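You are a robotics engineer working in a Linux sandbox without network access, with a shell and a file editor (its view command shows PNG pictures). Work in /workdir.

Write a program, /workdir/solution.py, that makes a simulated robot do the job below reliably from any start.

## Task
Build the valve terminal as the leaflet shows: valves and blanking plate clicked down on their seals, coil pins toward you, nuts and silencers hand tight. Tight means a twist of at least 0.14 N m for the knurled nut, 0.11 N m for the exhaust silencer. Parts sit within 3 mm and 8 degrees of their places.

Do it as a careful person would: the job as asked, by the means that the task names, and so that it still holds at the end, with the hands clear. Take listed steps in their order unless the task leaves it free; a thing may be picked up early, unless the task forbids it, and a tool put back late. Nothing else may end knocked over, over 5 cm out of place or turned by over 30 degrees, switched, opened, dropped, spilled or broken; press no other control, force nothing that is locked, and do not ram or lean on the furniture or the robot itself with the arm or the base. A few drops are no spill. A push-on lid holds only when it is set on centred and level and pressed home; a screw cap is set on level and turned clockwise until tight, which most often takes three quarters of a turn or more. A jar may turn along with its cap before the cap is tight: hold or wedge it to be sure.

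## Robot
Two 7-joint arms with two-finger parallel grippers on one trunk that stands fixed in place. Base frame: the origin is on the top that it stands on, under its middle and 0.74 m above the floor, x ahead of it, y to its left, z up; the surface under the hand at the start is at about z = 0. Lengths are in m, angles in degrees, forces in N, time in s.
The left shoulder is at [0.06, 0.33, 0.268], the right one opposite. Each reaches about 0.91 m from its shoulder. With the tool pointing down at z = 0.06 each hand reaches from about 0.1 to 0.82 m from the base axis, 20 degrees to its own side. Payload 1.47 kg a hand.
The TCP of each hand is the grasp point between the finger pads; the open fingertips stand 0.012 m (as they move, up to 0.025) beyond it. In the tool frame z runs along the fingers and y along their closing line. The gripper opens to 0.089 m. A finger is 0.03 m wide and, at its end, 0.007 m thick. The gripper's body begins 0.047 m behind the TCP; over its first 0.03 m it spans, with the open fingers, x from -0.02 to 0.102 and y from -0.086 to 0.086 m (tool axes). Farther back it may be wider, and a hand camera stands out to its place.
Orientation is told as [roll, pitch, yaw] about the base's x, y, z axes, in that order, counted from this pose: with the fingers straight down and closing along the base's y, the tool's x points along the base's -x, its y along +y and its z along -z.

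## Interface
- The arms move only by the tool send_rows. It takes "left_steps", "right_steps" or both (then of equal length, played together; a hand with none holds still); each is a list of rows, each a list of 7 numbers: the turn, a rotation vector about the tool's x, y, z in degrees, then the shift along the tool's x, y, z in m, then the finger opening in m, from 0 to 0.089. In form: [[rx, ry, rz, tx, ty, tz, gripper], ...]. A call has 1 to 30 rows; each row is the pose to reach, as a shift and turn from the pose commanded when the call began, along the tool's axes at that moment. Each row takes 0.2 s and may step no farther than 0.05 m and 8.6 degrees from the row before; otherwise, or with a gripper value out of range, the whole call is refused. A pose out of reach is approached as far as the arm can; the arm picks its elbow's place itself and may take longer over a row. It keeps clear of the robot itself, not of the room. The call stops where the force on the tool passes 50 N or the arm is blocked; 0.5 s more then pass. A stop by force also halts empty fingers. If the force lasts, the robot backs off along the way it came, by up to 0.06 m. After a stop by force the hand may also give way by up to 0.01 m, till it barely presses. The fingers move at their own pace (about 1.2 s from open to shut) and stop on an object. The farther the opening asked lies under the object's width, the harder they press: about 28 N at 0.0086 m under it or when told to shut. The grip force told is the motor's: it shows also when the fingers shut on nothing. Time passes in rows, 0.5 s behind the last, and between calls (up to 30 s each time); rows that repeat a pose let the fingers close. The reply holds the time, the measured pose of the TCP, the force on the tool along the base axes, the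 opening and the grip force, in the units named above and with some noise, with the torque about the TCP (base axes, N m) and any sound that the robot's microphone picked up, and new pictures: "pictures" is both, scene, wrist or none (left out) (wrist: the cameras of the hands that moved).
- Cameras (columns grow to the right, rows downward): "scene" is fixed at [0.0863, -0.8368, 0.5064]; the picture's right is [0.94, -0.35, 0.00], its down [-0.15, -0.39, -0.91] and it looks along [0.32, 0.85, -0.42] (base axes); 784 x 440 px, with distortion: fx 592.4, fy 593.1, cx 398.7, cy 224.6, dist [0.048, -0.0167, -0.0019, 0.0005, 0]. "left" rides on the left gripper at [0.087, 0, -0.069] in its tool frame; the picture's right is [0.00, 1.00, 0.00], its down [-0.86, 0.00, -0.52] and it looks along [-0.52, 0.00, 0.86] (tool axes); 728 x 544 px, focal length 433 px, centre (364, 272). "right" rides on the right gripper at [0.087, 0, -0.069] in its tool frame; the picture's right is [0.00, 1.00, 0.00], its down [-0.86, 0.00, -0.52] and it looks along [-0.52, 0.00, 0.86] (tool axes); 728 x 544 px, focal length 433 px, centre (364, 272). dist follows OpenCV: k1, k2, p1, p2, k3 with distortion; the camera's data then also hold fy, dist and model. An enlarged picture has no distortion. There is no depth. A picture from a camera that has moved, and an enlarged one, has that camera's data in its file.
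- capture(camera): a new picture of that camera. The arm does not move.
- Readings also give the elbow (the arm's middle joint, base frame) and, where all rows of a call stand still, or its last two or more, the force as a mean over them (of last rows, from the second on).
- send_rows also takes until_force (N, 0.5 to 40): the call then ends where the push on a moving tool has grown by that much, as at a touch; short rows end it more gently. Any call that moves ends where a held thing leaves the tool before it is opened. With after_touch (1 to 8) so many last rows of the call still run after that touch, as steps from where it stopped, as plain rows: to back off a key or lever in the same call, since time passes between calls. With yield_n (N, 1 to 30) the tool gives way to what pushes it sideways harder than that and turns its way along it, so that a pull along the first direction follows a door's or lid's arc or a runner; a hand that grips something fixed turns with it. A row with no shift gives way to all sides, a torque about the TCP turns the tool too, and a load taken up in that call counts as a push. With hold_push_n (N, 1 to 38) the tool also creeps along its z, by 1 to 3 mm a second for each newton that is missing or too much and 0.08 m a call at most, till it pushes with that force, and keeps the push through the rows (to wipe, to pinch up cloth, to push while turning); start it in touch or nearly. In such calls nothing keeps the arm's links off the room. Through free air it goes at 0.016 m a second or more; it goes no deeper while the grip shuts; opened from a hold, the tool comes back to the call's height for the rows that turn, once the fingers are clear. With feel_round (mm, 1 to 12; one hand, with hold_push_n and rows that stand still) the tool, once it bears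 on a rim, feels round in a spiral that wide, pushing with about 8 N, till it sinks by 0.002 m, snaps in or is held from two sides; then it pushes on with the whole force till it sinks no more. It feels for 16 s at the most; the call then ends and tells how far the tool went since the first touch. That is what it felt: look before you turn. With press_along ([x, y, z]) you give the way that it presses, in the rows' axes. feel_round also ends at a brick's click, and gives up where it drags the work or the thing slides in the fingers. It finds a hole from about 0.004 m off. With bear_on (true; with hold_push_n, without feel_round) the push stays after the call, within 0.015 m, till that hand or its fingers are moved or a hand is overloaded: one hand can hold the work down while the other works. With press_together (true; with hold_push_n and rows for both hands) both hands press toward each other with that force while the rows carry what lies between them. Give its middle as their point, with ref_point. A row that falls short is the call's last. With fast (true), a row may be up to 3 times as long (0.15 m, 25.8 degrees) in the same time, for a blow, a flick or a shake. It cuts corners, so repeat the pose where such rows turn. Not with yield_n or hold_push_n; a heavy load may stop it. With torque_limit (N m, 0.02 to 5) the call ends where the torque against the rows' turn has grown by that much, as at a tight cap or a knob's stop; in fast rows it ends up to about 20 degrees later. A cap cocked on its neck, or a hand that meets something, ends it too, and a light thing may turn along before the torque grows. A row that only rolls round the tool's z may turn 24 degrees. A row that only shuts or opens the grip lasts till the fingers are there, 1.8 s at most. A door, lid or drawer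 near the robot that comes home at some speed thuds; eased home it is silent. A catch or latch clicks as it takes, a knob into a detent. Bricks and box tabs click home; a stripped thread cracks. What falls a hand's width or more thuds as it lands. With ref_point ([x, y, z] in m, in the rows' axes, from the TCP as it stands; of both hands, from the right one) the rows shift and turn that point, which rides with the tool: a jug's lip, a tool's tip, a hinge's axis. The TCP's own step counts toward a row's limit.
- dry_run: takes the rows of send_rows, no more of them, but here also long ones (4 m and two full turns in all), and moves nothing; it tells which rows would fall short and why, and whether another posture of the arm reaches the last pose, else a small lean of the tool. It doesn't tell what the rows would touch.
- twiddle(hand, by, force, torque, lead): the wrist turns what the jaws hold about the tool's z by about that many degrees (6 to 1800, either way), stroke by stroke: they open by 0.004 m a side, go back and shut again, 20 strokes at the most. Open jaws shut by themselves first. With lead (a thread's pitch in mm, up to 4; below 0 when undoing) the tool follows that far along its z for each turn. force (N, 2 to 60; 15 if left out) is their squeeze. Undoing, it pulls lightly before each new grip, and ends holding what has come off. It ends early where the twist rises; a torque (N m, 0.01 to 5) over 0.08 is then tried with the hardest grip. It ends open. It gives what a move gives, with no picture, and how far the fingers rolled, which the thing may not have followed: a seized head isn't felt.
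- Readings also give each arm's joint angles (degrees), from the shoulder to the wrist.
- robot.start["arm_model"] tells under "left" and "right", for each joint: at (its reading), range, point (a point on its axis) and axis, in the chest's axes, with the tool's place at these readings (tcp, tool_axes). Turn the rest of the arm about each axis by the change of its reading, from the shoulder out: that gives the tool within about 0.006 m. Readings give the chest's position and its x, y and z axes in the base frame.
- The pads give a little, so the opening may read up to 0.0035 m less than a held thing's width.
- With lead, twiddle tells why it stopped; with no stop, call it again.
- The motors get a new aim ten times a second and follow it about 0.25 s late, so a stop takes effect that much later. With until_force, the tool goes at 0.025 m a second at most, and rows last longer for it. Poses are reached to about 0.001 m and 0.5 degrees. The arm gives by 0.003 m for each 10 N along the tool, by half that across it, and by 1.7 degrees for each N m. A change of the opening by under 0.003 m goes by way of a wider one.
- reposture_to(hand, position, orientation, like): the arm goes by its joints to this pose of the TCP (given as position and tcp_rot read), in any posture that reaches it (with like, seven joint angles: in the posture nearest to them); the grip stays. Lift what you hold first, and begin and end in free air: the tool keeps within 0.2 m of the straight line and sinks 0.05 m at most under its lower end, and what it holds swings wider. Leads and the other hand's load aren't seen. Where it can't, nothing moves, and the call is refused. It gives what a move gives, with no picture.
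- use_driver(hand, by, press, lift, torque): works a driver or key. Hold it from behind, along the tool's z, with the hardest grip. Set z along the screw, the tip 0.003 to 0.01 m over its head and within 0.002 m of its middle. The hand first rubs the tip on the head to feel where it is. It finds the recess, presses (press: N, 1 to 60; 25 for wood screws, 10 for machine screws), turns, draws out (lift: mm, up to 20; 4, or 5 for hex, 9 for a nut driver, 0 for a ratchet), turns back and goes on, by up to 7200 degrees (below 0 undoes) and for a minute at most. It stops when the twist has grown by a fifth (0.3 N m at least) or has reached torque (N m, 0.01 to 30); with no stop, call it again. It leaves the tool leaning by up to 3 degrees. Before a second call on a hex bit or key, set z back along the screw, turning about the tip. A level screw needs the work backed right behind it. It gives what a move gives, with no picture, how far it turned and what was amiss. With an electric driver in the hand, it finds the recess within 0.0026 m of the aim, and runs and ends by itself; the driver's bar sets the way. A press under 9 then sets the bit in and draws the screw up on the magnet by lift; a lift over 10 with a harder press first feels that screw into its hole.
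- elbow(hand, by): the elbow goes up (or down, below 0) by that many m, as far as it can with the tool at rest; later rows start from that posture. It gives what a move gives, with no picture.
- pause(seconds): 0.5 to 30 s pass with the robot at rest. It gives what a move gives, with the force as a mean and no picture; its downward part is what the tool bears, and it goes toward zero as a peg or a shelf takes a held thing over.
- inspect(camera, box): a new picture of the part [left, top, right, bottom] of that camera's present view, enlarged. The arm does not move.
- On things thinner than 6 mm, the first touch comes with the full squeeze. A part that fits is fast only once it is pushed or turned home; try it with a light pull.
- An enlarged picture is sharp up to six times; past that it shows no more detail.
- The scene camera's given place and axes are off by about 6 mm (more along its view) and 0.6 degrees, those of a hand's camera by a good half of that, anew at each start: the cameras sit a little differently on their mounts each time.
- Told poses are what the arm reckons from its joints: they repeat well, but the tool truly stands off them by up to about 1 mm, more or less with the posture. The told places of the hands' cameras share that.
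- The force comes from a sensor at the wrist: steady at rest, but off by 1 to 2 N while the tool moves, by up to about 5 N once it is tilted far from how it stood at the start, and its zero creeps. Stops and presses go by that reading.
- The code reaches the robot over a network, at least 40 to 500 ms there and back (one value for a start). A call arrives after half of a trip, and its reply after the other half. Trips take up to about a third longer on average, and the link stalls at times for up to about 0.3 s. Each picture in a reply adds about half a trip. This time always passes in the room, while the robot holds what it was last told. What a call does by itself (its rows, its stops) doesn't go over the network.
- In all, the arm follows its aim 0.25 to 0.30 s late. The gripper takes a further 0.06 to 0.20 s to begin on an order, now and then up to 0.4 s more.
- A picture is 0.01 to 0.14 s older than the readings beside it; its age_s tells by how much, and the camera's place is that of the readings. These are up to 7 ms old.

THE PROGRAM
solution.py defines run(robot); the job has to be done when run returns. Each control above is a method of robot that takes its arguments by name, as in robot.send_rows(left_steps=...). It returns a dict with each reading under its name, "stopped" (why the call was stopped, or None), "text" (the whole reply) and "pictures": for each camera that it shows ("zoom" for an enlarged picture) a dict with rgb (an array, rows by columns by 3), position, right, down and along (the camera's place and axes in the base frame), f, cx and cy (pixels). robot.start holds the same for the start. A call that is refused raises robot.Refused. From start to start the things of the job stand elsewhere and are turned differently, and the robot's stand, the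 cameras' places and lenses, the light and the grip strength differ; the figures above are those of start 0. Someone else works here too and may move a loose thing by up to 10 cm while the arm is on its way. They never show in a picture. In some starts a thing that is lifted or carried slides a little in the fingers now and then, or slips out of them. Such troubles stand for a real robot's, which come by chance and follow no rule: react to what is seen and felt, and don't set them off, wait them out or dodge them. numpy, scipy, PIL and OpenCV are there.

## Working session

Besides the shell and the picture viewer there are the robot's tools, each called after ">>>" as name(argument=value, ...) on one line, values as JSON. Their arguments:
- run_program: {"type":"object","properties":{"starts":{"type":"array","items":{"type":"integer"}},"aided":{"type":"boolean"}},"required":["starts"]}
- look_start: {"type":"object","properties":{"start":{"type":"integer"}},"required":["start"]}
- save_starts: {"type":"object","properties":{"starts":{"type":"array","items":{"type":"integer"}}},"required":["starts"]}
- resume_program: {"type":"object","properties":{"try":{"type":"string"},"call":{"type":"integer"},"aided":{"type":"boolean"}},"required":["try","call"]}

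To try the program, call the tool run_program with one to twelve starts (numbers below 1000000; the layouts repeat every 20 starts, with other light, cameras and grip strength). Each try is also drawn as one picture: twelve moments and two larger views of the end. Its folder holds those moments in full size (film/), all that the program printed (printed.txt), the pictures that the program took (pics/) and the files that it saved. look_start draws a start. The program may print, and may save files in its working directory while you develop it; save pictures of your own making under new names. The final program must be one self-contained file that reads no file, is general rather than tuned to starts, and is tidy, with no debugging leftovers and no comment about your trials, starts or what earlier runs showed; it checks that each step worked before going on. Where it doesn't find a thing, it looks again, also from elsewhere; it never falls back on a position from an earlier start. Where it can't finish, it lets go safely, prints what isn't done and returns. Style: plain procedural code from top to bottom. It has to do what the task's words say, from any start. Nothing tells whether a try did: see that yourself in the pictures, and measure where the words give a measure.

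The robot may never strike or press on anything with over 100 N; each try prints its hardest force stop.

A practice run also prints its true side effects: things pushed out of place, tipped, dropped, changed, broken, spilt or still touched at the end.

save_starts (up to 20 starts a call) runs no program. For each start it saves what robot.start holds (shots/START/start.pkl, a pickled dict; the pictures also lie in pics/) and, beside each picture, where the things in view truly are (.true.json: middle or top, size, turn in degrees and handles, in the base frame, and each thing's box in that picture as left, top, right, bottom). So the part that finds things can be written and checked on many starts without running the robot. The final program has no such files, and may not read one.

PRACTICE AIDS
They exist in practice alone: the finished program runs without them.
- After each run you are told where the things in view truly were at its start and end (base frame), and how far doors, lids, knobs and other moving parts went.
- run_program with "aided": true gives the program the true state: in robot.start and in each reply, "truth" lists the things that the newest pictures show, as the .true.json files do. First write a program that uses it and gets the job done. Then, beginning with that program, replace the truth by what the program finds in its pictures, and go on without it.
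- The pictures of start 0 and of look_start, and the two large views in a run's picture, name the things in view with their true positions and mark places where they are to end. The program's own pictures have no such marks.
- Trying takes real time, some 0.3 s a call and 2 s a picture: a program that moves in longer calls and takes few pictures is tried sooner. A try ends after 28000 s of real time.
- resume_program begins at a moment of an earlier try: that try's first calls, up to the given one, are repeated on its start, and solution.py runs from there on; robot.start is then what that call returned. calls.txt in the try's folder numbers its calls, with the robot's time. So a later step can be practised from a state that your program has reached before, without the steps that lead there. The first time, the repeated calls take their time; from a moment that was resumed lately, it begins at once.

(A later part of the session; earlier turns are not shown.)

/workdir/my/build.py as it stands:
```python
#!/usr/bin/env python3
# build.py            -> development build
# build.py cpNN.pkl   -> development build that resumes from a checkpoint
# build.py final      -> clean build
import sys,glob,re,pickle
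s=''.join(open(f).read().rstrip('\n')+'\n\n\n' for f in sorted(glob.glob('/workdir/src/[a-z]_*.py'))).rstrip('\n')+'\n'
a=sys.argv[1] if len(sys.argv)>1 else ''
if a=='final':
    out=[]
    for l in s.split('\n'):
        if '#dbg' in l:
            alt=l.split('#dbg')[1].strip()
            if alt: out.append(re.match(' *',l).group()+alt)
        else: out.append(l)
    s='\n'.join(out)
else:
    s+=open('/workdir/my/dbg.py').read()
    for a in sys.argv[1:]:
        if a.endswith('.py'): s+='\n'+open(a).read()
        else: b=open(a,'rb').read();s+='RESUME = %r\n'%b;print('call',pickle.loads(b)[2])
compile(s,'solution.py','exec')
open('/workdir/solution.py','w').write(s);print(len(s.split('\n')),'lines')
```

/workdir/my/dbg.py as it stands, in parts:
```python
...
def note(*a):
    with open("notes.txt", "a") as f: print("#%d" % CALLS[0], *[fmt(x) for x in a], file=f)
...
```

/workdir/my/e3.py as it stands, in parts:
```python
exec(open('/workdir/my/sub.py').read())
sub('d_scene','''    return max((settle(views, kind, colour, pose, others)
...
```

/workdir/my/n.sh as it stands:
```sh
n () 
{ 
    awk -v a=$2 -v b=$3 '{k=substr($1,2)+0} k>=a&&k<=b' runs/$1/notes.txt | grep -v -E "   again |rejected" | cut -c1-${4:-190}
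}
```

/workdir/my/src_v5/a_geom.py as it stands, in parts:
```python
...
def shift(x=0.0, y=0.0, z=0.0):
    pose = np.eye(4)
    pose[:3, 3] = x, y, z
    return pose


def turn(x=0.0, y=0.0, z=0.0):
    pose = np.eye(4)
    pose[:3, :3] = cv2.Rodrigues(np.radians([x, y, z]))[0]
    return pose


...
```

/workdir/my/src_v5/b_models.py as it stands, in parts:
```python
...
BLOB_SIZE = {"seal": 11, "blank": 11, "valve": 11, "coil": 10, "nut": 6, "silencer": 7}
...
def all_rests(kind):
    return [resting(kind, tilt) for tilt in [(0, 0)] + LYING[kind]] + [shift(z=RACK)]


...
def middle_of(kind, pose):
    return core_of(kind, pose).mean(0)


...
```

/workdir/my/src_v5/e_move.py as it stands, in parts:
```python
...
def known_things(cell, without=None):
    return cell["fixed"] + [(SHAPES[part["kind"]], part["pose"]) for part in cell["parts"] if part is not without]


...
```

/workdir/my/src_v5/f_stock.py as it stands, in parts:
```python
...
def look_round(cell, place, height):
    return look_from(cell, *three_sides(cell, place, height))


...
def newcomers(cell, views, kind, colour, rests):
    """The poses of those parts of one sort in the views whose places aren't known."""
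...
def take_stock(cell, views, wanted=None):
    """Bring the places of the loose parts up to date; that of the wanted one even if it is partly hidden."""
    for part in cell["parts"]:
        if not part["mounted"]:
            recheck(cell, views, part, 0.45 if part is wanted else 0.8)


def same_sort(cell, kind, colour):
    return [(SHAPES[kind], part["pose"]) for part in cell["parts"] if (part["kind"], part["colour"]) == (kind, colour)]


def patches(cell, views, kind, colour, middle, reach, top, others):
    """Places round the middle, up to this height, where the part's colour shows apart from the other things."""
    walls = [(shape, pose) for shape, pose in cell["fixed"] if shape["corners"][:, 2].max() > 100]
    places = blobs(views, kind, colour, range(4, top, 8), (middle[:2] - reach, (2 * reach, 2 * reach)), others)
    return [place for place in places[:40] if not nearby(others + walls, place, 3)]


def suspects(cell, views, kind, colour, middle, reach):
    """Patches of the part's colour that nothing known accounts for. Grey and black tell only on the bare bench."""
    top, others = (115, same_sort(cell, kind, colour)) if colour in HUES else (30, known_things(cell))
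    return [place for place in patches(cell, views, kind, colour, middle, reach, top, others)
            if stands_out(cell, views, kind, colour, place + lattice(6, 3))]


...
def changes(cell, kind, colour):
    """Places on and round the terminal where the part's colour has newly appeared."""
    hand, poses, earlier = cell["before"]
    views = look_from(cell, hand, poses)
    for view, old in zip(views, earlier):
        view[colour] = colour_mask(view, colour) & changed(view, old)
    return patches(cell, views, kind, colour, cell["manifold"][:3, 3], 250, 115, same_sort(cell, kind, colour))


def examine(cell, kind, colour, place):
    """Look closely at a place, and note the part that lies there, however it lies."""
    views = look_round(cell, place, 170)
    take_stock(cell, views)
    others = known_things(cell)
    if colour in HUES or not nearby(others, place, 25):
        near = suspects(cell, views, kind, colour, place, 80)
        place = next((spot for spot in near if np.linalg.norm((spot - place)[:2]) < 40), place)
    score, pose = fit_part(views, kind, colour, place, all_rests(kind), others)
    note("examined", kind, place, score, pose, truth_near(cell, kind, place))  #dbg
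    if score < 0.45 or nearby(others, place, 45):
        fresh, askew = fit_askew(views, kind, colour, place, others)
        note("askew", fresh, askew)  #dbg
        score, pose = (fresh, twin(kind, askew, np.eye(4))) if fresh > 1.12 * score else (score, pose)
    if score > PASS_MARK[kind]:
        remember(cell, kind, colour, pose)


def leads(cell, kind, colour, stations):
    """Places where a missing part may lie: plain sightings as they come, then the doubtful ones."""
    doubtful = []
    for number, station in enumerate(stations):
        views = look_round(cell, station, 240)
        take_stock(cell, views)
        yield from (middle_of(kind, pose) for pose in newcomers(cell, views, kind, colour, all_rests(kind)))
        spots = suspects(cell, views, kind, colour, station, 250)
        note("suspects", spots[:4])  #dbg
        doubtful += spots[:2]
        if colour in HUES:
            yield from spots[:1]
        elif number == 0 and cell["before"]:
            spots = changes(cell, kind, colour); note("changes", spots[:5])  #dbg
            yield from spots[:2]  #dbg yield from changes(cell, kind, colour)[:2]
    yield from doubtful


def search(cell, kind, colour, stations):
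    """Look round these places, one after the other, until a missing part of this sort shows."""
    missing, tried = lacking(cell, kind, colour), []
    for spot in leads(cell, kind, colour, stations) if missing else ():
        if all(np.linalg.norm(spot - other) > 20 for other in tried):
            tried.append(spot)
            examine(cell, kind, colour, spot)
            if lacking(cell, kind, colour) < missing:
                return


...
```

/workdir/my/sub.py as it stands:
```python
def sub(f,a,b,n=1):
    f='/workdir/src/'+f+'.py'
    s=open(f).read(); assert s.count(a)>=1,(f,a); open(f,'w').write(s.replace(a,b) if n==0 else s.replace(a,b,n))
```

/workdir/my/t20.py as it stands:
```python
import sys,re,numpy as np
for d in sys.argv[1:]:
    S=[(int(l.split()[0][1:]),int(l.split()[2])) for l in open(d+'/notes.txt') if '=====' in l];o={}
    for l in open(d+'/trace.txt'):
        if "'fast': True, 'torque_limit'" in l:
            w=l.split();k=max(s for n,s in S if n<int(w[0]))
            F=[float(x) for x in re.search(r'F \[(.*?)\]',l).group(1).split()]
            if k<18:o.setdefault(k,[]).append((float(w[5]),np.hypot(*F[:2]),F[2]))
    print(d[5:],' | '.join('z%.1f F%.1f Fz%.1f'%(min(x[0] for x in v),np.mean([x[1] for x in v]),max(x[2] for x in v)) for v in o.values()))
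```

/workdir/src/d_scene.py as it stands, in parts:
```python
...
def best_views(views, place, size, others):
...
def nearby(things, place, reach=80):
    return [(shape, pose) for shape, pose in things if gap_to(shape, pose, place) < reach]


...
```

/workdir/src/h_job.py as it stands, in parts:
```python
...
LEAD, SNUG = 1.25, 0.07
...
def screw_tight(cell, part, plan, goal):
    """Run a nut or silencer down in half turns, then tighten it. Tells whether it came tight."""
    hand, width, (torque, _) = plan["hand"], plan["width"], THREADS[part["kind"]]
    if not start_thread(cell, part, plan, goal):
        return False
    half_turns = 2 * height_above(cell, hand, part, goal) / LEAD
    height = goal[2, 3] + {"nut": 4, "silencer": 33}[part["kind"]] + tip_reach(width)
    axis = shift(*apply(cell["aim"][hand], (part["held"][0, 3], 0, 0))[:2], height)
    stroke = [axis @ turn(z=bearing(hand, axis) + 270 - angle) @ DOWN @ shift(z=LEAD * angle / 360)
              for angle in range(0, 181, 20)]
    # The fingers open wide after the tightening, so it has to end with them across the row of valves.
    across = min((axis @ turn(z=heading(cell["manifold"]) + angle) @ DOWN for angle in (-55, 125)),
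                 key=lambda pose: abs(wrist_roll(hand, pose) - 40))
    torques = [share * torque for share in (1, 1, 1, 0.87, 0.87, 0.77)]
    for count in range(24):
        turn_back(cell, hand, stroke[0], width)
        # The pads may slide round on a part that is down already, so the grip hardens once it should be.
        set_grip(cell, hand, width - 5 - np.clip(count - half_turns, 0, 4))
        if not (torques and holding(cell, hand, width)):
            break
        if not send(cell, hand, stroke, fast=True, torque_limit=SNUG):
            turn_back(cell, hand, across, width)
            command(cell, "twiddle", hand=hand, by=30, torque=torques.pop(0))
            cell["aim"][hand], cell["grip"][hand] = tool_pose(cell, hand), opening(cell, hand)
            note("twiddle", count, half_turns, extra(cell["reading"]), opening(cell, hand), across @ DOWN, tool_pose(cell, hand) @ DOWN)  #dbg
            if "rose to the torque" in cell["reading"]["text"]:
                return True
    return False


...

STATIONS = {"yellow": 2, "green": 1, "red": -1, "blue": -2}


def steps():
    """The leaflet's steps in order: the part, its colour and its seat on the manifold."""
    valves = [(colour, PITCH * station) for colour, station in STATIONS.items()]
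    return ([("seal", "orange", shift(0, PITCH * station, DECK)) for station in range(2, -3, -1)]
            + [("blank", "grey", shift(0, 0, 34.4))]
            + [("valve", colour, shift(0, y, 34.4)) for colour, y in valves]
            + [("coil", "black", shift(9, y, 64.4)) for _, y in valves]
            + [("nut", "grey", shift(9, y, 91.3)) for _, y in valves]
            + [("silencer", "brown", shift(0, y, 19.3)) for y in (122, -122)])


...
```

```bash
cd /workdir; cat > my/e4.py <<'E'
exec(open('/workdir/my/sub.py').read())
sub('f_stock','''def examine(cell, kind, colour, place):
    """Look closely at a place, and note the part that lies there, however it lies."""
    views = look_round(cell, place, 170)
    take_stock(cell, views)
    others = known_things(cell)
''','''def examine(cell, kind, colour, place, from_afar):
    """Look closely at a place, and note the part that lies there, however it lies."""
    views = look_round(cell, place, 170)
    take_stock(cell, views)
    others = known_things(cell)
    if len(best_views(views, place, BLOB_SIZE[kind], others)) < 2:
        views += from_afar
''')
sub('f_stock','''    """Places where a missing part may lie: plain sightings as they come, then the doubtful ones."""''','''    """Places where a missing part may lie, each with the views of it: plain sightings first, then the doubtful ones."""''')
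sub('f_stock','''        yield from (middle_of(kind, pose) for pose in newcomers(cell, views, kind, colour, all_rests(kind)))
        spots = suspects(cell, views, kind, colour, station, 250)
        note("suspects", spots[:4])  #dbg
''','''        yield from ((middle_of(kind, pose), views) for pose in newcomers(cell, views, kind, colour, all_rests(kind)))
        spots = [(spot, views) for spot in suspects(cell, views, kind, colour, station, 250)]
        note("suspects", [spot for spot, _ in spots[:4]])  #dbg
''')
sub('f_stock','''            yield from spots[:2]  #dbg yield from changes(cell, kind, colour)[:2]''','''            yield from ((spot, views) for spot in spots[:2])  #dbg yield from ((spot, views) for spot in changes(cell, kind, colour)[:2])''')
sub('f_stock','for spot in leads(cell','for spot, views in leads(cell')
sub('f_stock','examine(cell, kind, colour, spot)','examine(cell, kind, colour, spot, views)')
sub('f_stock','''    return patches(cell, views, kind, colour, cell["manifold"][:3, 3], 250, 115, same_sort(cell, kind, colour))
''','''    places = patches(cell, views, kind, colour, cell["manifold"][:3, 3], 250, 115, same_sort(cell, kind, colour))
    return [place for place in places if place[2] < 45 or nearby(known_things(cell), place, 30)]
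''')
sub('h_job','''shift(z=LEAD * angle / 360)''','''shift(z=LEAD * angle / 360 - 1.3)''')
sub('h_job','''[("coil", "black", shift(9, y, 64.4)) for''','''[("coil", "black", shift(9, y, 64.4) @ turn(z=DRAG)) for''')
sub('h_job','''"red": -1, "blue": -2}
''','''"red": -1, "blue": -2}
# Tightening a nut drags the coil under it round by about this angle, so the coil is set on that much ahead.
DRAG = 2.0
''')
E
python3 my/e4.py; python3 my/build.py; . my/n.sh; n 028_start66 332 360 190 | grep -v -E "held|marks| off "; n 028_start60 427 450 190 | grep -v -E "held|marks| off "; for r in runs/028_*; do echo -n "$r "; grep " twiddle " $r/notes.txt | awk '{printf "%s/%s ", $3,$4}'; echo; done
```

```text
1829 lines
#332 sits 0.89 1.0 [-0.30 0.17 -0.31] [0.02 1.2 -0.01] 
#332 ===== 13 coil black t 650.2 real 1488
#334 plan right direct 2.7 w 28 <353.7 -292.7 0.0 y23> <353.7 -292.7 31.0 y-157> <398.7 -151.1 95.4 y180> <398.7 -151.1 64.4 y-0> 23
#336 close look True True [1.3 0.81 0.00] 0.76 
#338 no hold 17.5
#347 found coil black 0.75 <307.9 -205.8 0.0 y18> True
#353 examined coil [309.9 -205.8 20.0] 0.73 <308.1 -206.0 0.0 y20> 
#355 plan left direct 4.0 w 28 <308.1 -206.0 0.0 y20> <308.1 -206.0 31.0 y20> <398.7 -151.1 95.4 y-0> <398.7 -151.1 64.4 y-0> 23
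#357 close look True True [-1.1 -0.49 0.00] 0.55 
#427 sits 0.85 1.0 [0.49 -0.40 0.17] [-0.89 -0.38 0.00] 
#427 ===== 15 nut grey t 726.6 real 1835
#428 plan right direct 0.90 w 18.6 <136.0 -51.5 0.0 y-0> <136.0 -51.5 26.7 y-100> <348.9 6.2 118.0 y-26> <348.9 6.2 91.3 y74> 0
#430 close look True True [0.01 0.07 0.00] 0.00 
#432 no hold 8.8
#441 found nut grey 0.59 <169.6 -4.7 0.0 y-0> True
#441 found nut grey 0.34 <15.7 303.1 9.3 y-146 l90> False
#447 examined nut [169.6 -4.7 12.0] 0.62 <169.6 -4.9 -0.0 y-0> 
#447 askew 0.63 <169.5 -4.9 10.9 y75 l180>
#448 plan right direct 0.69 w 18.6 <169.6 -4.9 -0.0 y-0> <169.6 -4.9 26.7 y-40> <348.9 6.2 118.0 y-26> <348.9 6.2 91.3 y14> 0
#450 close look True True [-0.15 -0.07 0.00] 0.00 
runs/028_start60 10/11.2 10/11.3 11/11.3 12/11.3 10/9.9 11/9.9 12/9.9 10/9.9 11/9.9 4/6.4 4/5.7 
runs/028_start62 10/10.7 11/10.7 10/10.6 10/11.2 10/11.0 4/6.5 4/6.3 
runs/028_start64 10/11.0 11/11.0 10/11.1 11/11.1 10/11.8 10/11.5 4/5.9 4/6.0 
runs/028_start65 10/10.2 11/10.2 12/10.2 13/10.2 10/10.6 10/10.3 10/9.3 11/9.3 4/6.1 5/6.1 4/6.3 
runs/028_start66 10/11.4 11/11.4 12/11.4 13/11.4 10/11.1 10/11.3 11/11.3 11/11.7 4/6.7 5/6.9 
runs/028_start67 10/10.5 10/11.6 10/11.1 10/10.7 4/7.3 4/6.7 
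runs/028_start69 10/11.0 10/10.9 10/10.8 10/11.0 11/11.0 12/11.0 13/11.0 4/6.7 4/6.7 
runs/028_start72 5/10.1 11/10.1 12/10.1 13/10.1 10/10.4 11/10.4 10/10.9 10/10.3 11/10.3 4/6.4 4/6.0 
```

```bash
cd /workdir; for r in 028_start65 028_start66 028_start69 028_start72 028_start60; do echo $r; grep -E " twiddle |torque grew|=====" runs/$r/notes.txt | sed -n '/===== 14/,$p' | sed -E 's/.*=====.*/\n/; s/.*stopped in row ([0-9]+).*/r\1/; s/.*rolled: ([-0-9.]+) strokes: ([0-9]+)([^]]*)\].*/T\1,\2\3/; s/ stopped: the twist at the wrist rose to the torque asked for/!/' | tr '\n' ' ' | sed 's/  / | /g'; echo; done
```

```text
028_start65
 | r9 T30.0,1 r3 T30.0,1 r5 T30.0,1 r3 T1.0,2! |  r10 T10.0,2! |  r10 T11.0,2! |  r10 T30.0,1 r3 T1.0,2! |  r9 T30.0,1 r4 T1.0,2! |  r9 T1.0,2! 
028_start66
 | r10 T30.0,1 r3 T30.0,1 r3 T30.0,1 r3 T1.0,2! |  r10 T1.0,2! |  r10 T30.0,1 r10 T2.0,2! |  r5 T2.0,2! |  r10 T11.0,2! |  r5 T1.0,2! 
028_start69
 | r10 T10.0,2! |  r10 T1.0,2! |  r10 T10.0,2! |  r9 T30.0,1 r3 T30.0,1 r3 T30.0,2 r4 T1.0,2! |  r10 T1.0,2! |  r10 T1.0,2! 
028_start72
 | r7 T30.0,1 r6 T30.0,1 r4 T30.0,1 r3 T0.0,2! |  r10 T30.0,1 r4 T1.0,2! |  r10 T10.0,2! |  r10 T30.0,1 r4 T1.0,2! |  r10 T1.0,2! |  r10 T10.0,2! 
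028_start60
 | r10 T10.0,2! |  r10 T30.0,1 r4 T30.0,1 r4 T1.0,2! |  r10 T30.0,1 r4 T30.0,2 r4 T1.0,2! |  r10 T30.0,1 r4 T1.0,2! |  r10 T1.0,2! |  r9 T10.0,2! 
```

```bash
cd /workdir; cat > my/e5.py <<'E'
exec(open('/workdir/my/sub.py').read())
sub('h_job','''    torques = [share * torque for share in (1, 1, 1, 0.87, 0.87, 0.77)]
''','''    efforts = [{"torque": share * torque, "force": force}
               for share, force in ((1, 20), (1, 24), (1, 28), (0.87, 28), (0.87, 32), (0.77, 32))]
''')
sub('h_job','if not (torques and','if not (efforts and')
sub('h_job','torque=torques.pop(0))','**efforts.pop(0))')
E
python3 my/e5.py; python3 my/build.py
```

```text
1830 lines
```

>>> run_program(starts=[63,68,70,73,77,59,71,76])

```text
start 63: the program ran to its end; ended at 1522 s after 720 calls; force stops 0; side effects: none; picture: runs/029_start63/film.png
truly, at the start (base frame, m): seal plate middle [0.293, 0.12, 0.012], turned -85.0 degrees; solenoid coil middle [0.439, -0.119, 0.014], turned -21.0 degrees; seal plate middle [0.298, 0.058, 0.012], turned -85.0 degrees; solenoid coil middle [0.586, -0.293, 0.014], turned 155.0 degrees; seal plate middle [0.304, -0.004, 0.012], turned -85.0 degrees; seal plate middle [0.309, -0.066, 0.012], turned -85.0 degrees; solenoid coil middle [0.299, -0.283, 0.014], turned 104.0 degrees; seal plate middle [0.314, -0.127, 0.012], turned -85.0 degrees; solenoid coil middle [0.485, -0.058, 0.014], turned -175.0 degrees; switching valve middle [0.394, 0.256, 0.033], turned 155.0 degrees; knurled nut middle [0.394, 0.314, 0.006], turned -39.0 degrees; switching valve middle [0.467, 0.26, 0.033], turned 112.0 degrees; knurled nut middle [0.495, 0.084, 0.006], turned 88.0 degrees; blanking plate middle [0.331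, 0.337, 0.009], turned -63.0 degrees; switching valve middle [0.528, 0.328, 0.033], turned -169.0 degrees; knurled nut middle [0.238, 0.084, 0.006], turned 166.0 degrees
truly, at the end (base frame, m): seal plate middle [0.39, -0.052, 0.032], turned -90.0 degrees; solenoid coil middle [0.396, 0.055, 0.078], turned -90.0 degrees; seal plate middle [0.39, 0.093, 0.032], turned -90.0 degrees; solenoid coil middle [0.396, -0.053, 0.078], turned -89.0 degrees; seal plate middle [0.39, 0.056, 0.032], turned -90.0 degrees; seal plate middle [0.39, 0.02, 0.032], turned -90.0 degrees; solenoid coil middle [0.396, -0.016, 0.078], turned -89.0 degrees; seal plate middle [0.39, -0.016, 0.032], turned -90.0 degrees; solenoid coil middle [0.397, 0.091, 0.078], turned -91.0 degrees; switching valve middle [0.39, 0.092, 0.068], turned -92.0 degrees; knurled nut middle [0.399, -0.052, 0.097], turned -101.0 degrees; switching valve middle [0.39, 0.056, 0.068], turned -92.0 degrees; knurled nut middle [0.4, 0.092, 0.097], turned 63.0 degrees; blanking plate middle [0.39, 0.02, 0.044], turned -90.0 degrees; switching valve middle [0.39, -0.016, 0.068], turned -92.0 degrees; knurled nut middle [0.399, -0.016, 0.097], turned 172.0 degrees
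The terminal is built.

start 68: the program ran to its end; ended at 1913 s after 794 calls; force stops 0; side effects: none; picture: runs/029_start68/film.png
truly, at the start (base frame, m): seal plate middle [0.242, 0.097, 0.012], turned -85.0 degrees; solenoid coil middle [0.31, -0.314, 0.014], turned 64.0 degrees; seal plate middle [0.247, 0.035, 0.012], turned -85.0 degrees; solenoid coil middle [0.35, -0.218, 0.014], turned 16.0 degrees; seal plate middle [0.253, -0.027, 0.012], turned -85.0 degrees; seal plate middle [0.258, -0.088, 0.012], turned -85.0 degrees; solenoid coil middle [0.192, -0.122, 0.014], turned 7.0 degrees; seal plate middle [0.264, -0.15, 0.012], turned -85.0 degrees; solenoid coil middle [0.48, -0.115, 0.014], turned -45.0 degrees; knurled nut middle [0.276, 0.25, 0.006], turned -67.0 degrees; switching valve middle [0.424, 0.284, 0.033], turned 111.0 degrees; knurled nut middle [0.349, 0.193, 0.006], turned 38.0 degrees; blanking plate middle [0.339, 0.272, 0.009], turned -85.0 degrees; knurled nut middle [0.464, -0.006, 0.006], turned 158.0 degrees; switching valve middle [0.35, 0.417, 0.033], turned 49.0 degrees; knurled nut middle [0.529, -0.383, 0.006], turned -127.0 degrees
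truly, at the end (base frame, m): seal plate middle [0.39, 0.092, 0.032], turned -90.0 degrees; solenoid coil middle [0.396, -0.052, 0.078], turned -90.0 degrees; seal plate middle [0.39, 0.056, 0.032], turned -90.0 degrees; solenoid coil middle [0.397, -0.016, 0.078], turned -91.0 degrees; seal plate middle [0.39, 0.02, 0.032], turned -89.0 degrees; solenoid coil middle [0.396, 0.056, 0.078], turned -90.0 degrees; seal plate middle [0.39, -0.052, 0.032], turned -90.0 degrees; solenoid coil middle [0.396, 0.092, 0.078], turned -90.0 degrees; switching valve middle [0.39, 0.092, 0.068], turned -92.0 degrees; knurled nut middle [0.4, -0.016, 0.097], turned 60.0 degrees; switching valve middle [0.39, 0.056, 0.068], turned -92.0 degrees; knurled nut middle [0.399, 0.092, 0.097], turned 21.0 degrees; blanking plate middle [0.39, 0.02, 0.044], turned -90.0 degrees; switching valve middle [0.39, -0.016, 0.068], turned -91.0 degrees; knurled nut middle [0.399, 0.056, 0.097], turned -106.0 degrees; switching valve middle [0.39, -0.052, 0.068], turned -92.0 degrees
The terminal is built.

start 70: the program ran to its end; ended at 1604 s after 708 calls; force stops 0; side effects: none; picture: runs/029_start70/film.png
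truly, at the start (base frame, m): seal plate middle [0.251, 0.172, 0.012], turned -92.0 degrees; solenoid coil middle [0.32, -0.126, 0.014], turned -159.0 degrees; seal plate middle [0.248, 0.11, 0.012], turned -92.0 degrees; solenoid coil middle [0.404, -0.278, 0.014], turned 122.0 degrees; seal plate middle [0.246, 0.048, 0.012], turned -92.0 degrees; seal plate middle [0.243, -0.014, 0.012], turned -92.0 degrees; solenoid coil middle [0.248, -0.192, 0.014], turned -75.0 degrees; seal plate middle [0.241, -0.076, 0.012], turned -92.0 degrees; solenoid coil middle [0.536, -0.298, 0.014], turned 98.0 degrees; switching valve middle [0.502, 0.394, 0.033], turned 116.0 degrees; knurled nut middle [0.359, -0.2, 0.006], turned -123.0 degrees; switching valve middle [0.426, 0.385, 0.033], turned -109.0 degrees; knurled nut middle [0.154, 0.201, 0.006], turned 109.0 degrees; blanking plate middle [0.326, 0.418, 0.009], turned -173.0 degrees; switching valve middle [0.272, 0.281, 0.033], turned 9.0 degrees; knurled nut middle [0.307, 0.222, 0.006], turned -114.0 degrees
truly, at the end (base frame, m): seal plate middle [0.39, 0.142, 0.032], turned -91.0 degrees; solenoid coil middle [0.397, 0.142, 0.078], turned -90.0 degrees; solenoid coil middle [0.397, 0.034, 0.078], turned -90.0 degrees; seal plate middle [0.39, 0.07, 0.032], turned -90.0 degrees; seal plate middle [0.39, 0.034, 0.032], turned -89.0 degrees; solenoid coil middle [0.396, 0.106, 0.078], turned -88.0 degrees; seal plate middle [0.39, -0.002, 0.032], turned -90.0 degrees; solenoid coil middle [0.398, -0.003, 0.079], turned -89.0 degrees; switching valve middle [0.39, 0.142, 0.068], turned -92.0 degrees; knurled nut middle [0.4, 0.034, 0.097], turned -106.0 degrees; switching valve middle [0.39, 0.106, 0.068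], turned -92.0 degrees; knurled nut middle [0.401, -0.003, 0.097], turned 178.0 degrees; blanking plate middle [0.39, 0.07, 0.044], turned 90.0 degrees; switching valve middle [0.39, 0.034, 0.068], turned -92.0 degrees; knurled nut middle [0.399, 0.142, 0.097], turned -133.0 degrees; switching valve middle [0.391, -0.002, 0.068], turned -92.0 degrees
The terminal is built.

start 73: the program ran to its end; ended at 1669 s after 727 calls; force stops 0; side effects: none; picture: runs/029_start73/film.png
truly, at the start (base frame, m): seal plate middle [0.27, 0.044, 0.012], turned -90.0 degrees; seal plate middle [0.27, -0.018, 0.012], turned -90.0 degrees; solenoid coil middle [0.262, -0.378, 0.014], turned 129.0 degrees; seal plate middle [0.27, -0.08, 0.012], turned -90.0 degrees; seal plate middle [0.27, -0.142, 0.012], turned -90.0 degrees; solenoid coil middle [0.401, -0.317, 0.014], turned 126.0 degrees; seal plate middle [0.27, -0.204, 0.012], turned -90.0 degrees; solenoid coil middle [0.331, -0.308, 0.014], turned -113.0 degrees; knurled nut middle [0.33, -0.04, 0.006], turned 107.0 degrees; switching valve middle [0.464, -0.009, 0.033], turned 103.0 degrees; knurled nut middle [0.533, 0.163, 0.006], turned -111.0 degrees; blanking plate middle [0.283, 0.155, 0.009], turned -143.0 degrees; switching valve middle [0.191, 0.103, 0.033], turned 104.0 degrees; knurled nut middle [0.489, 0.203, 0.006], turned -44.0 degrees; switching valve middle [0.471, 0.08, 0.033], turned -116.0 degrees; knurled nut middle [0.375, 0.155, 0.006], turned -119.0 degrees
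truly, at the end (base frame, m): seal plate middle [0.39, -0.152, 0.032], turned -90.0 degrees; solenoid coil middle [0.396, -0.116, 0.078], turned -89.0 degrees; seal plate middle [0.39, -0.008, 0.032], turned -89.0 degrees; solenoid coil middle [0.396, -0.152, 0.078], turned -91.0 degrees; seal plate middle [0.39, -0.044, 0.032], turned -90.0 degrees; solenoid coil middle [0.397, -0.045, 0.078], turned -90.0 degrees; seal plate middle [0.39, -0.116, 0.032], turned -90.0 degrees; solenoid coil middle [0.396, -0.008, 0.078], turned -90.0 degrees; switching valve middle [0.39, -0.008, 0.068], turned -91.0 degrees; knurled nut middle [0.399, -0.008, 0.097], turned 60.0 degrees; switching valve middle [0.39, -0.044, 0.068], turned -91.0 degrees; knurled nut middle [0.399, -0.116, 0.097], turned -152.0 degrees; blanking plate middle [0.39, -0.08, 0.044], turned -90.0 degrees; switching valve middle [0.39, -0.116, 0.068], turned -91.0 degrees; knurled nut middle [0.399, -0.152, 0.097], turned -90.0 degrees; switching valve middle [0.39, -0.152, 0.068], turned -92.0 degrees
The terminal is built.

start 77: the program ran to its end; ended at 1331 s after 660 calls; force stops 0; side effects: none; picture: runs/029_start77/film.png
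truly, at the start (base frame, m): seal plate middle [0.335, 0.408, 0.012], turned -104.0 degrees; solenoid coil middle [0.299, 0.069, 0.014], turned 12.0 degrees; seal plate middle [0.32, 0.347, 0.012], turned -104.0 degrees; solenoid coil middle [0.13, -0.062, 0.014], turned -8.0 degrees; seal plate middle [0.306, 0.287, 0.012], turned -104.0 degrees; seal plate middle [0.291, 0.227, 0.012], turned -104.0 degrees; solenoid coil middle [0.23, -0.055, 0.014], turned -27.0 degrees; seal plate middle [0.276, 0.167, 0.012], turned -104.0 degrees; solenoid coil middle [0.362, 0.017, 0.014], turned -66.0 degrees; switching valve middle [0.439, 0.439, 0.033], turned 0.0 degrees; knurled nut middle [0.235, 0.503, 0.006], turned 124.0 degrees; switching valve middle [0.624, 0.495, 0.033], turned -22.0 degrees; knurled nut middle [0.473, 0.061, 0.006], turned 27.0 degrees; blanking plate middle [0.463, 0.539, 0.009], turned -58.0 degrees; switching valve middle [0.177, 0.433, 0.033], turned -29.0 degrees; knurled nut middle [0.465, 0.217, 0.006], turned 14.0 degrees
truly, at the end (base frame, m): seal plate middle [0.39, 0.148, 0.032], turned 90.0 degrees; solenoid coil middle [0.396, 0.291, 0.078], turned -89.0 degrees; solenoid coil middle [0.396, 0.148, 0.078], turned -90.0 degrees; seal plate middle [0.39, 0.256, 0.032], turned -91.0 degrees; solenoid coil middle [0.396, 0.184, 0.078], turned -90.0 degrees; solenoid coil middle [0.396, 0.255, 0.078], turned -91.0 degrees; switching valve middle [0.39, 0.292, 0.068], turned -92.0 degrees; knurled nut middle [0.399, 0.148, 0.097], turned 49.0 degrees; switching valve middle [0.39, 0.256, 0.068], turned -92.0 degrees; knurled nut middle [0.399, 0.256, 0.097], turned 45.0 degrees; blanking plate middle [0.39, 0.22, 0.044],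 turned -90.0 degrees; switching valve middle [0.39, 0.184, 0.068], turned -92.0 degrees; knurled nut middle [0.399, 0.292, 0.097], turned 81.0 degrees; switching valve middle [0.39, 0.148, 0.068], turned -92.0 degrees; knurled nut middle [0.399, 0.184, 0.097], turned 120.0 degrees; exhaust silencer middle [0.39, 0.342, 0.046], turned -102.0 degrees
The terminal is built.

start 59: the program ran to its end; ended at 1574 s after 756 calls; force stops 0; side effects: none; picture: runs/029_start59/film.png
truly, at the start (base frame, m): seal plate middle [0.287, 0.019, 0.012], turned -93.0 degrees; solenoid coil middle [0.25, -0.342, 0.014], turned -128.0 degrees; seal plate middle [0.284, -0.043, 0.012], turned -93.0 degrees; solenoid coil middle [0.207, -0.084, 0.014], turned 68.0 degrees; seal plate middle [0.282, -0.105, 0.012], turned -93.0 degrees; seal plate middle [0.279, -0.167, 0.012], turned -93.0 degrees; solenoid coil middle [0.346, -0.25, 0.014], turned 76.0 degrees; seal plate middle [0.276, -0.229, 0.012], turned -93.0 degrees; solenoid coil middle [0.174, -0.151, 0.014], turned 35.0 degrees; switching valve middle [0.215, 0.074, 0.033], turned -178.0 degrees; knurled nut middle [0.209, 0.003, 0.006], turned -57.0 degrees; switching valve middle [0.111, 0.209, 0.033], turned -119.0 degrees; knurled nut middle [0.547, 0.204, 0.006], turned 52.0 degrees; blanking plate middle [0.28, 0.158, 0.009], turned 54.0 degrees; switching valve middle [0.446, 0.103, 0.033], turned 68.0 degrees; knurled nut middle [0.581, -0.32, 0.006], turned -112.0 degrees
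truly, at the end (base frame, m): seal plate middle [0.39, -0.008, 0.032], turned -90.0 degrees; solenoid coil middle [0.396, -0.153, 0.078], turned -89.0 degrees; seal plate middle [0.39, -0.044, 0.032], turned -90.0 degrees; solenoid coil middle [0.397, -0.008, 0.078], turned -88.0 degrees; solenoid coil middle [0.396, -0.044, 0.078], turned -92.0 degrees; seal plate middle [0.39, -0.152, 0.032], turned -90.0 degrees; solenoid coil middle [0.396, -0.116, 0.078], turned -92.0 degrees; switching valve middle [0.39, -0.008, 0.068], turned -91.0 degrees; knurled nut middle [0.399, -0.008, 0.097], turned -83.0 degrees; switching valve middle [0.39, -0.044, 0.068], turned -92.0 degrees; knurled nut middle [0.399, -0.152, 0.097], turned -28.0 degrees; blanking plate middle [0.39, -0.08, 0.044], turned 90.0 degrees; switching valve middle [0.39, -0.116, 0.068], turned -92.0 degrees; knurled nut middle [0.399, -0.116, 0.097], turned -30.0 degrees; switching valve middle [0.39, -0.152, 0.068], turned -91.0 degrees; knurled nut middle [0.399, -0.044, 0.097], turned -26.0 degrees
The terminal is built.

start 71: the program ran to its end; ended at 2179 s after 1305 calls; force stops 0; side effects: none; picture: runs/029_start71/film.png
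truly, at the start (base frame, m): seal plate middle [0.275, 0.216, 0.012], turned -90.0 degrees; solenoid coil middle [0.342, -0.161, 0.014], turned -173.0 degrees; seal plate middle [0.274, 0.154, 0.012], turned -90.0 degrees; solenoid coil middle [0.463, -0.009, 0.014], turned 134.0 degrees; seal plate middle [0.274, 0.092, 0.012], turned -90.0 degrees; seal plate middle [0.274, 0.03, 0.012], turned -90.0 degrees; solenoid coil middle [0.204, -0.069, 0.014], turned 148.0 degrees; seal plate middle [0.273, -0.032, 0.012], turned -90.0 degrees; solenoid coil middle [0.529, -0.22, 0.014], turned 43.0 degrees; switching valve middle [0.166, 0.352, 0.033], turned 141.0 degrees; knurled nut middle [0.183, 0.091, 0.006], turned -1.0 degrees; switching valve middle [0.483, 0.212, 0.033], turned 73.0 degrees; knurled nut middle [0.328, 0.158, 0.006], turned 67.0 degrees; blanking plate middle [0.471, 0.121, 0.009], turned 171.0 degrees; switching valve middle [0.172, 0.147, 0.033], turned 88.0 degrees; knurled nut middle [0.254, -0.101, 0.006], turned 114.0 degrees
truly, at the end (base frame, m): seal plate middle [0.39, 0.192, 0.032], turned -91.0 degrees; solenoid coil middle [0.396, 0.084, 0.078], turned -89.0 degrees; seal plate middle [0.39, 0.156, 0.032], turned -90.0 degrees; solenoid coil middle [0.396, 0.191, 0.078], turned -89.0 degrees; seal plate middle [0.39, 0.084, 0.032], turned -90.0 degrees; solenoid coil middle [0.396, 0.157, 0.078], turned -89.0 degrees; solenoid coil middle [0.395, 0.048, 0.078], turned -91.0 degrees; switching valve middle [0.39, 0.192, 0.068], turned -92.0 degrees; knurled nut middle [0.398, 0.084, 0.097], turned 16.0 degrees; switching valve middle [0.39, 0.156, 0.068], turned -92.0 degrees; knurled nut middle [0.399, 0.192, 0.097],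 turned 35.0 degrees; blanking plate middle [0.39, 0.12, 0.044], turned 91.0 degrees; switching valve middle [0.39, 0.084, 0.068], turned -92.0 degrees; knurled nut middle [0.398, 0.048, 0.097], turned 124.0 degrees; switching valve middle [0.39, 0.048, 0.068], turned -92.0 degrees; knurled nut middle [0.399, 0.157, 0.097], turned -172.0 degrees
The terminal is built.

start 76: the program ran to its end; ended at 1631 s after 787 calls; force stops 0; side effects: none; picture: runs/029_start76/film.png
truly, at the start (base frame, m): seal plate middle [0.272, 0.029, 0.012], turned -93.0 degrees; seal plate middle [0.268, -0.032, 0.012], turned -93.0 degrees; solenoid coil middle [0.334, -0.433, 0.014], turned -140.0 degrees; seal plate middle [0.264, -0.094, 0.012], turned -93.0 degrees; seal plate middle [0.261, -0.156, 0.012], turned -93.0 degrees; solenoid coil middle [0.335, -0.111, 0.014], turned -177.0 degrees; seal plate middle [0.257, -0.218, 0.012], turned -93.0 degrees; solenoid coil middle [0.376, -0.348, 0.014], turned 142.0 degrees; switching valve middle [0.144, 0.051, 0.033], turned -12.0 degrees; knurled nut middle [0.393, -0.274, 0.006], turned 47.0 degrees; switching valve middle [0.508, 0.229, 0.033], turned -107.0 degrees; knurled nut middle [0.505, -0.17, 0.006], turned -174.0 degrees; blanking plate middle [0.407, 0.148, 0.009], turned -138.0 degrees; switching valve middle [0.312, 0.115, 0.033], turned 170.0 degrees; switching valve middle [0.298, 0.307, 0.033], turned -159.0 degrees; knurled nut middle [0.435, 0.083, 0.006], turned 88.0 degrees
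truly, at the end (base frame, m): seal plate middle [0.39, -0.008, 0.032], turned -91.0 degrees; solenoid coil middle [0.397, -0.043, 0.078], turned -93.0 degrees; solenoid coil middle [0.396, -0.151, 0.078], turned -91.0 degrees; solenoid coil middle [0.396, -0.008, 0.078], turned -91.0 degrees; seal plate middle [0.39, -0.152, 0.032], turned -90.0 degrees; solenoid coil middle [0.397, -0.115, 0.078], turned -93.0 degrees; switching valve middle [0.39, -0.008, 0.068], turned -91.0 degrees; knurled nut middle [0.4, -0.116, 0.097], turned 48.0 degrees; switching valve middle [0.39, -0.043, 0.068], turned -92.0 degrees; knurled nut middle [0.4, -0.043, 0.097], turned -164.0 degrees; blanking plate middle [0.39, -0.08, 0.044], turned -90.0 degrees; switching valve middle [0.391, -0.116, 0.068], turned -92.0 degrees; knurled nut middle [0.399, -0.152, 0.097], turned -113.0 degrees; switching valve middle [0.39, -0.152, 0.068], turned -92.0 degrees; knurled nut middle [0.399, -0.008, 0.097], turned 114.0 degrees; exhaust silencer middle [0.39, 0.042, 0.046], turned 121.0 degrees
The terminal is built.
```

```bash
cd /workdir; cp -r src my/src_v6; python3 my/sum.py $(cd runs; ls -d 029_*); cat > my/tw.sh <<'E'
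for r in runs/$1_*; do echo -n "${r#runs/} "; grep -E " twiddle |torque grew|=====" $r/notes.txt | sed -n '/===== 14/,$p' | sed -E 's/.*=====.*/\n/; s/.*stopped in row ([0-9]+).*/r\1/; s/.*rolled: ([-0-9.]+) strokes: ([0-9]+)([^]]*)\].*/T\1,\2\3/; s/ stopped: the twist at the wrist rose to the torque asked for/!/' | tr '\n' ' ' | sed 's/   */ | /g; s/\.0,/,/g'; grep " last " $r/notes.txt | grep -v seal | awk '{if($4<s||!s)s=$4; if($5>o)o=$5; if($6>a)a=$6} END{print "LAST",s,o,a}'; done
grep -h -o "heard: [a-z, ]*" runs/$1_*/notes.txt | sort | uniq -c
E
sh my/tw.sh 029; python3 my/t20.py runs/029_*
```

```text
runs/029_start59
  #129 5:blank t208 | lost-nut ex.42/.43 D
  #188 7:valve t306 | P D
  #276 10:coil t447 | lost-nut ex.42/.43 D
  #350 13:coil t593 | P D
  #511 16:nut t986 | P D
  #591 17:nut t1175 | D lost-nut ex.56 D
runs/029_start63
  #223 9:valve t347 | P D
  #504 17:nut t1003 | D ex.00/.38 D
runs/029_start68
  #434 16:nut t946 | D SLIP#444 ex.54 D P*2 D
  #576 17:nut t1325 | P D
  #680 19:silencer t1618 | P ex.48 dry*5 P D
runs/029_start70
  #308 13:coil t584 | D nohold ex.70 D
  #534 17:nut t1140 | P D
runs/029_start71
  #142 6:valve t235 | dry*5 P nohold ex.54 dry*10 P nohold ex.54 dry*15 P nohold ex.53 dry*15 P ex.53 dry*40 P ex.52/.53 dry*60 P ex.52 dry*75 P nohold ex.53/.48 dry*5 P nohold ex.52/.46 dry*40 P ex.48/.43 dry*20 P nohold ex.51/.46 dry*55 P ex.49/.50 dry*55 P nohold ex.49/.48 P D
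runs/029_start73
  #173 7:valve t296 | D aside ex.58 D
  #349 12:coil t724 | P D
runs/029_start76
  #174 7:valve t281 | D SLIP#183 ex.58 D
  #217 8:valve t358 | D SLIP#228 ex.51 P D
  #374 13:coil t657 | D SLIP#384 ex.59 P aside ex.67 D
runs/029_start77
  #188 8:valve t298 | P D
  #606 19:silencer t1202 | D*2
029_start59  | r10 T17,2! | r9 T30,1 r3 T1,2! | r10 T30,1 r3 T1,2! | r4 T30,1 r7 T1,2! | r9 T1,2! | r10 T1,2! LAST 0.66 1.2 4.0
029_start63  | r10 T10,2! | r10 T10,2! | r10 T10,2! | r10 T30,1 r3 T30,1 r3 T30,1 r3 T30,1 r3 T30,1 r3 T30,1 r2 r4 T1,2! | r10 T1,2! | r9 T10,2! LAST 0.68 1.4 3.9
029_start68  | r9 T30,1 r3 T1,2! | r10 T11,2! | r10 T30,1 r3 T17,2! | r10 T11,2! | r9 T11,2! | r9 T11,2! LAST 0.68 would fall
029_start70  | r10 T1,2! | r10 T1,2! | r10 T10,2! | r10 T10,2! | r9 T1,2! | r9 T11,2! LAST 0.48 2.0 3.2
029_start71  | r10 T10,2! | r10 T1,2! | r10 T10,2! | r9 T1,2! | r9 T10,2! | r5 T10,2! LAST 0.47 would fall
029_start73  | r9 T10,2! | r10 T17,2! | r9 T10,2! | r10 T30,1 r3 T1,2! | r10 T1,2! | r10 T1,2! LAST 0.66 1.8 3.7
029_start76  | r10 T1,2! | r10 T1,2! | r10 T1,2! | r10 T10,2! | r9 T1,2! | r10 T1,2! LAST 0.50 1.3 4.9
029_start77  | r10 T30,1 r3 T30,1 r3 T10,2! | r10 T1,2! | r10 T30,1 r3 T1,2! | r10 T30,1 r4 T1,2! | r10 T1,2! | r10 T11,2! LAST 0.56 1.6 3.1
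      8 heard: snap
     32 heard: snap 
      1 heard: thud
      1 heard: thud 
029_start59 z119.5 F0.5 Fz0.1 | z120.0 F0.7 Fz0.5 | z120.0 F1.0 Fz0.9 | z119.9 F1.1 Fz0.3
029_start63 z119.9 F1.2 Fz1.1 | z119.5 F1.2 Fz1.1 | z120.3 F1.3 Fz0.5 | z119.4 F1.6 Fz0.7
029_start68 z120.0 F1.4 Fz0.6 | z119.7 F1.4 Fz0.4 | z119.7 F0.8 Fz1.4 | z120.0 F0.5 Fz0.8
029_start70 z120.0 F0.9 Fz2.1 | z120.5 F0.5 Fz2.2 | z119.8 F1.7 Fz0.4 | z118.6 F1.7 Fz0.4
029_start71 z119.3 F1.6 Fz0.0 | z119.1 F1.6 Fz-0.2 | z120.1 F1.2 Fz0.1 | z118.7 F1.7 Fz0.3
029_start73 z120.0 F1.1 Fz0.9 | z119.7 F1.3 Fz1.3 | z119.4 F2.1 Fz0.3 | z119.8 F1.0 Fz0.4
029_start76 z120.3 F1.9 Fz0.8 | z120.1 F1.4 Fz2.9 | z120.0 F2.2 Fz1.7 | z120.3 F1.1 Fz0.5
029_start77 z119.9 F0.4 Fz0.4 | z120.1 F0.6 Fz0.8 | z120.2 F0.5 Fz0.4 | z119.8 F0.5 Fz0.4
```

```bash
cd /workdir; . my/n.sh; n 029_start71 142 800 230 | grep -v -E "held|marks| off |found|askew| dry " | head -60; n 029_start71 142 160 330 | grep dry | head -3; n 027_start51 151 165 200
```

```text
#142 sits 0.88 1.0 [-0.00 -0.19 0.32] [0.51 0.43 0.75] 
#142 ===== 6 valve yellow t 235.4 real 413
#149 plan left put down 31.7 w 50 <166.3 351.5 -0.0 y-128> <179.8 341.0 29.8 y142 l30> <305.9 514.4 29.8 y162 l30> <289.5 519.7 0.0 y-108> 0
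#151 close look True True [0.00 0.00 0.00] 0.00 
#155 no hold 50.2
#170 examined valve [180.9 347.9 36.0] 0.54 <166.9 351.7 0.0 y-128> 
#182 plan left put down 35.4 w 10 <166.9 351.7 0.0 y-128> <171.1 346.7 57.9 y-168 l45> <394.2 415.1 57.9 y-164 l45> <389.7 419.8 0.0 y-124> 0
#184 close look True True [0.00 0.00 0.00] 0.00 
#188 no hold 9.9
#203 examined valve [178.4 349.1 36.0] 0.54 <164.2 350.9 0.0 y-124> 
#220 plan left put down 36.3 w 10 <164.2 350.9 0.0 y-124> <165.9 345.4 60.2 y-164 l30> <391.4 414.3 60.2 y-164 l30> <389.7 419.8 0.0 y-124> 0
#222 close look True True [-0.12 0.99 0.00] 0.10 
#223    > left hand out of reach, approached as far as the arm can: row 14 (row 14: the arm would meet the robot's body; short by 0.006 m and 0.0 degrees)
#226 no hold 9.9
#241 examined valve [174.3 348.3 36.0] 0.53 <160.3 350.3 0.0 y-122> 
#259 plan left put down 41.7 w 10 <160.3 350.3 0.0 y-122> <162.2 344.8 60.2 y-162 l30> <391.4 414.3 60.2 y-164 l30> <389.7 419.8 0.0 y-124> 0
#261 close look True True [-0.21 0.74 0.00] 0.11 
#262    > left hand out of reach, approached as far as the arm can: row 12 (row 12: the arm would meet the robot's body; short by 0.004 m and 0.0 degrees)
#275 examined valve [174.4 348.3 36.0] 0.53 <160.3 350.2 0.0 y-123> 
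#317 plan left put down 47.1 w 10 <160.3 350.2 0.0 y-123> <164.9 345.6 57.9 y-163 l45> <394.2 415.1 57.9 y-164 l45> <389.7 419.8 0.0 y-124> 0
#319 close look True True [0.00 0.00 0.00] 0.00 
#320    > left hand out of reach, approached as far as the arm can: row 13 (row 13: the arm would meet the robot's body; short by 0.004 m and 0.0 degrees)
#333 examined valve [156.4 342.2 12.0] 0.52 <160.2 350.2 0.0 y-122> 
#395 plan left put down 49.2 w 10 <160.2 350.2 0.0 y-122> <165.4 342.2 57.9 y178 l45> <373.3 516.2 57.9 y-147 l45> <364.5 519.8 0.0 y-87> 0
#397 close look True True [0.00 0.00 0.00] 0.00 
#398    > left hand out of reach, approached as far as the arm can: row 13 (row 13: the arm would meet the robot's body; short by 0.006 m and 0.0 degrees)
#411 examined valve [174.4 348.1 36.0] 0.52 <160.2 350.2 0.0 y-122> 
#488 plan left put down 51.1 w 10 <160.2 350.2 0.0 y-122> <167.0 346.4 55.0 y18 l60> <362.5 527.3 55.0 y153 l60> <364.5 519.8 0.0 y13> 0
#490 close look True True [-0.43 -0.90 0.00] 0.25 
#491    > left hand out of reach, approached as far as the arm can: row 15 (row 15: the arm would meet the robot's body; short by 0.008 m and 0.0 degrees)
#494 no hold 9.6
#509 examined valve [157.4 343.1 12.0] 0.53 <159.3 350.5 -0.0 y-118> 
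#516 plan left put down 41.6 w 50 <159.3 350.5 -0.0 y-118> <176.7 341.3 27.4 y-28 l45> <385.7 400.6 27.4 y-102 l45> <389.7 419.8 0.0 y168> 0
#518 close look True True [-1.4 -0.53 0.00] 0.39 
#522    > left hand out of reach, approached as far as the arm can: row 8 (row 8: the arm would meet the robot's body; short by 0.003 m and 0.0 degrees)
#522 no hold 50.2
#537 examined valve [155.9 339.4 12.0] 0.52 <157.8 347.1 0.0 y-118> 
#580 plan left put down 54.2 w 10 <157.8 347.1 0.0 y-118> <165.8 339.6 55.0 y2 l60> <380.4 414.1 55.0 y-103 l60> <389.7 419.8 0.0 y137> 0
#582 close look True True [-0.61 -0.39 0.00] 0.01 
#583    > left hand out of reach, approached as far as the arm can: row 13 (row 13: the arm would meet the robot's body; short by 0.005 m and 0.0 degrees)
#596 examined valve [154.0 342.9 12.0] 0.48 <157.7 346.9 0.0 y-118> 
#619 plan left put down 53.1 w 50 <157.7 346.9 0.0 y-118> <175.1 337.7 27.4 y-28 l45> <385.7 400.6 27.4 y-102 l45> <389.7 419.8 0.0 y168> 0
#621 close look True True [-1.4 0.02 0.00] 0.11 
#625    > left hand out of reach, approached as far as the arm can: row 7 (row 7: the arm would meet the robot's body; short by 0.003 m and 0.0 degrees)
#625 no hold 50.2
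#640 examined valve [156.3 340.6 12.0] 0.51 <158.0 346.3 0.0 y-119> 
#698 plan left put down 57.1 w 10 <158.0 346.3 0.0 y-119> <165.9 338.7 55.0 y1 l60> <380.4 414.1 55.0 y-103 l60> <389.7 419.8 0.0 y137> 0
#700 close look True True [-0.67 -0.51 0.00] 0.35 
#701    > left hand out of reach, approached as far as the arm can: row 14 (row 14: the arm would meet the robot's body; short by 0.004 m and 0.0 degrees)
#714 examined valve [154.2 342.2 12.0] 0.49 <158.2 346.3 0.0 y-118> 
#772 plan left put down 57.1 w 10 <158.2 346.3 0.0 y-118> <167.5 338.8 51.6 y2 l75> <380.1 412.7 51.6 y-103 l75> <389.7 419.8 0.0 y137> 0
#774 close look True True [-1.4 -0.72 0.00] 0.07 
#775    > left hand out of reach, approached as far as the arm can: row 15 (row 15: the arm would meet the robot's body; short by 0.005 m and 0.0 degrees)
#778 no hold 9.9
#793 examined valve [152.5 340.3 12.0] 0.49 <156.6 344.2 0.0 y-116> 
#794 plan left put down 42.2 w 50 <156.6 344.2 0.0 y-116> <172.1 336.8 29.8 y154 l30> <305.9 514.4 29.8 y162 l30> <289.5 519.7 0.0 y-108> 0
#796 close look True True [0.00 0.00 0.00] 0.00 
#800    > left hand out of reach, approached as far as the arm can: row 9 (row 9: the arm would meet the robot's body; short by 0.003 m and 0.0 degrees)
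#143 dry left hand would fall short: row 6 (row 6: the arm would meet the robot's body; short by 0.016 m and 0.0 degrees; another posture of the arm reaches the last pose)
#145 dry left hand would fall short: row 4 (row 4: the arm would meet the robot's body; short by 0.016 m and 0.0 degrees; another posture of the arm reaches the last pose)
#146 dry left hand would fall short: row 4 (row 4: the arm would meet the robot's body; short by 0.016 m and 0.0 degrees; another posture of the arm reaches the last pose)
#151 marks 0.92 [0.30 0.31 0.26]
#151 sits 0.84 1.0 [0.15 -0.35 0.19] [0.04 -0.34 0.11] 
#151 ===== 6 valve yellow t 264.7 real 394
#152 plan left put down 30.8 w 30 <167.0 352.8 0.0 y-129> <171.7 358.6 30.9 y-129 l30> <392.5 427.2 30.9 y-104 l30> <390.7 420.0 0.0 y-104> 0
#154 close look True True [0.05 0.16 0.00] 0.12 
#157 held 0.87 1.0 change [0.53 -0.62 -0.11] [-0.01 0.17 -0.16] [0.58]
#160    > heard: thud | stopped in row 12 (left hand): the held thing left the tool; the commanded pose is now the measured one
```

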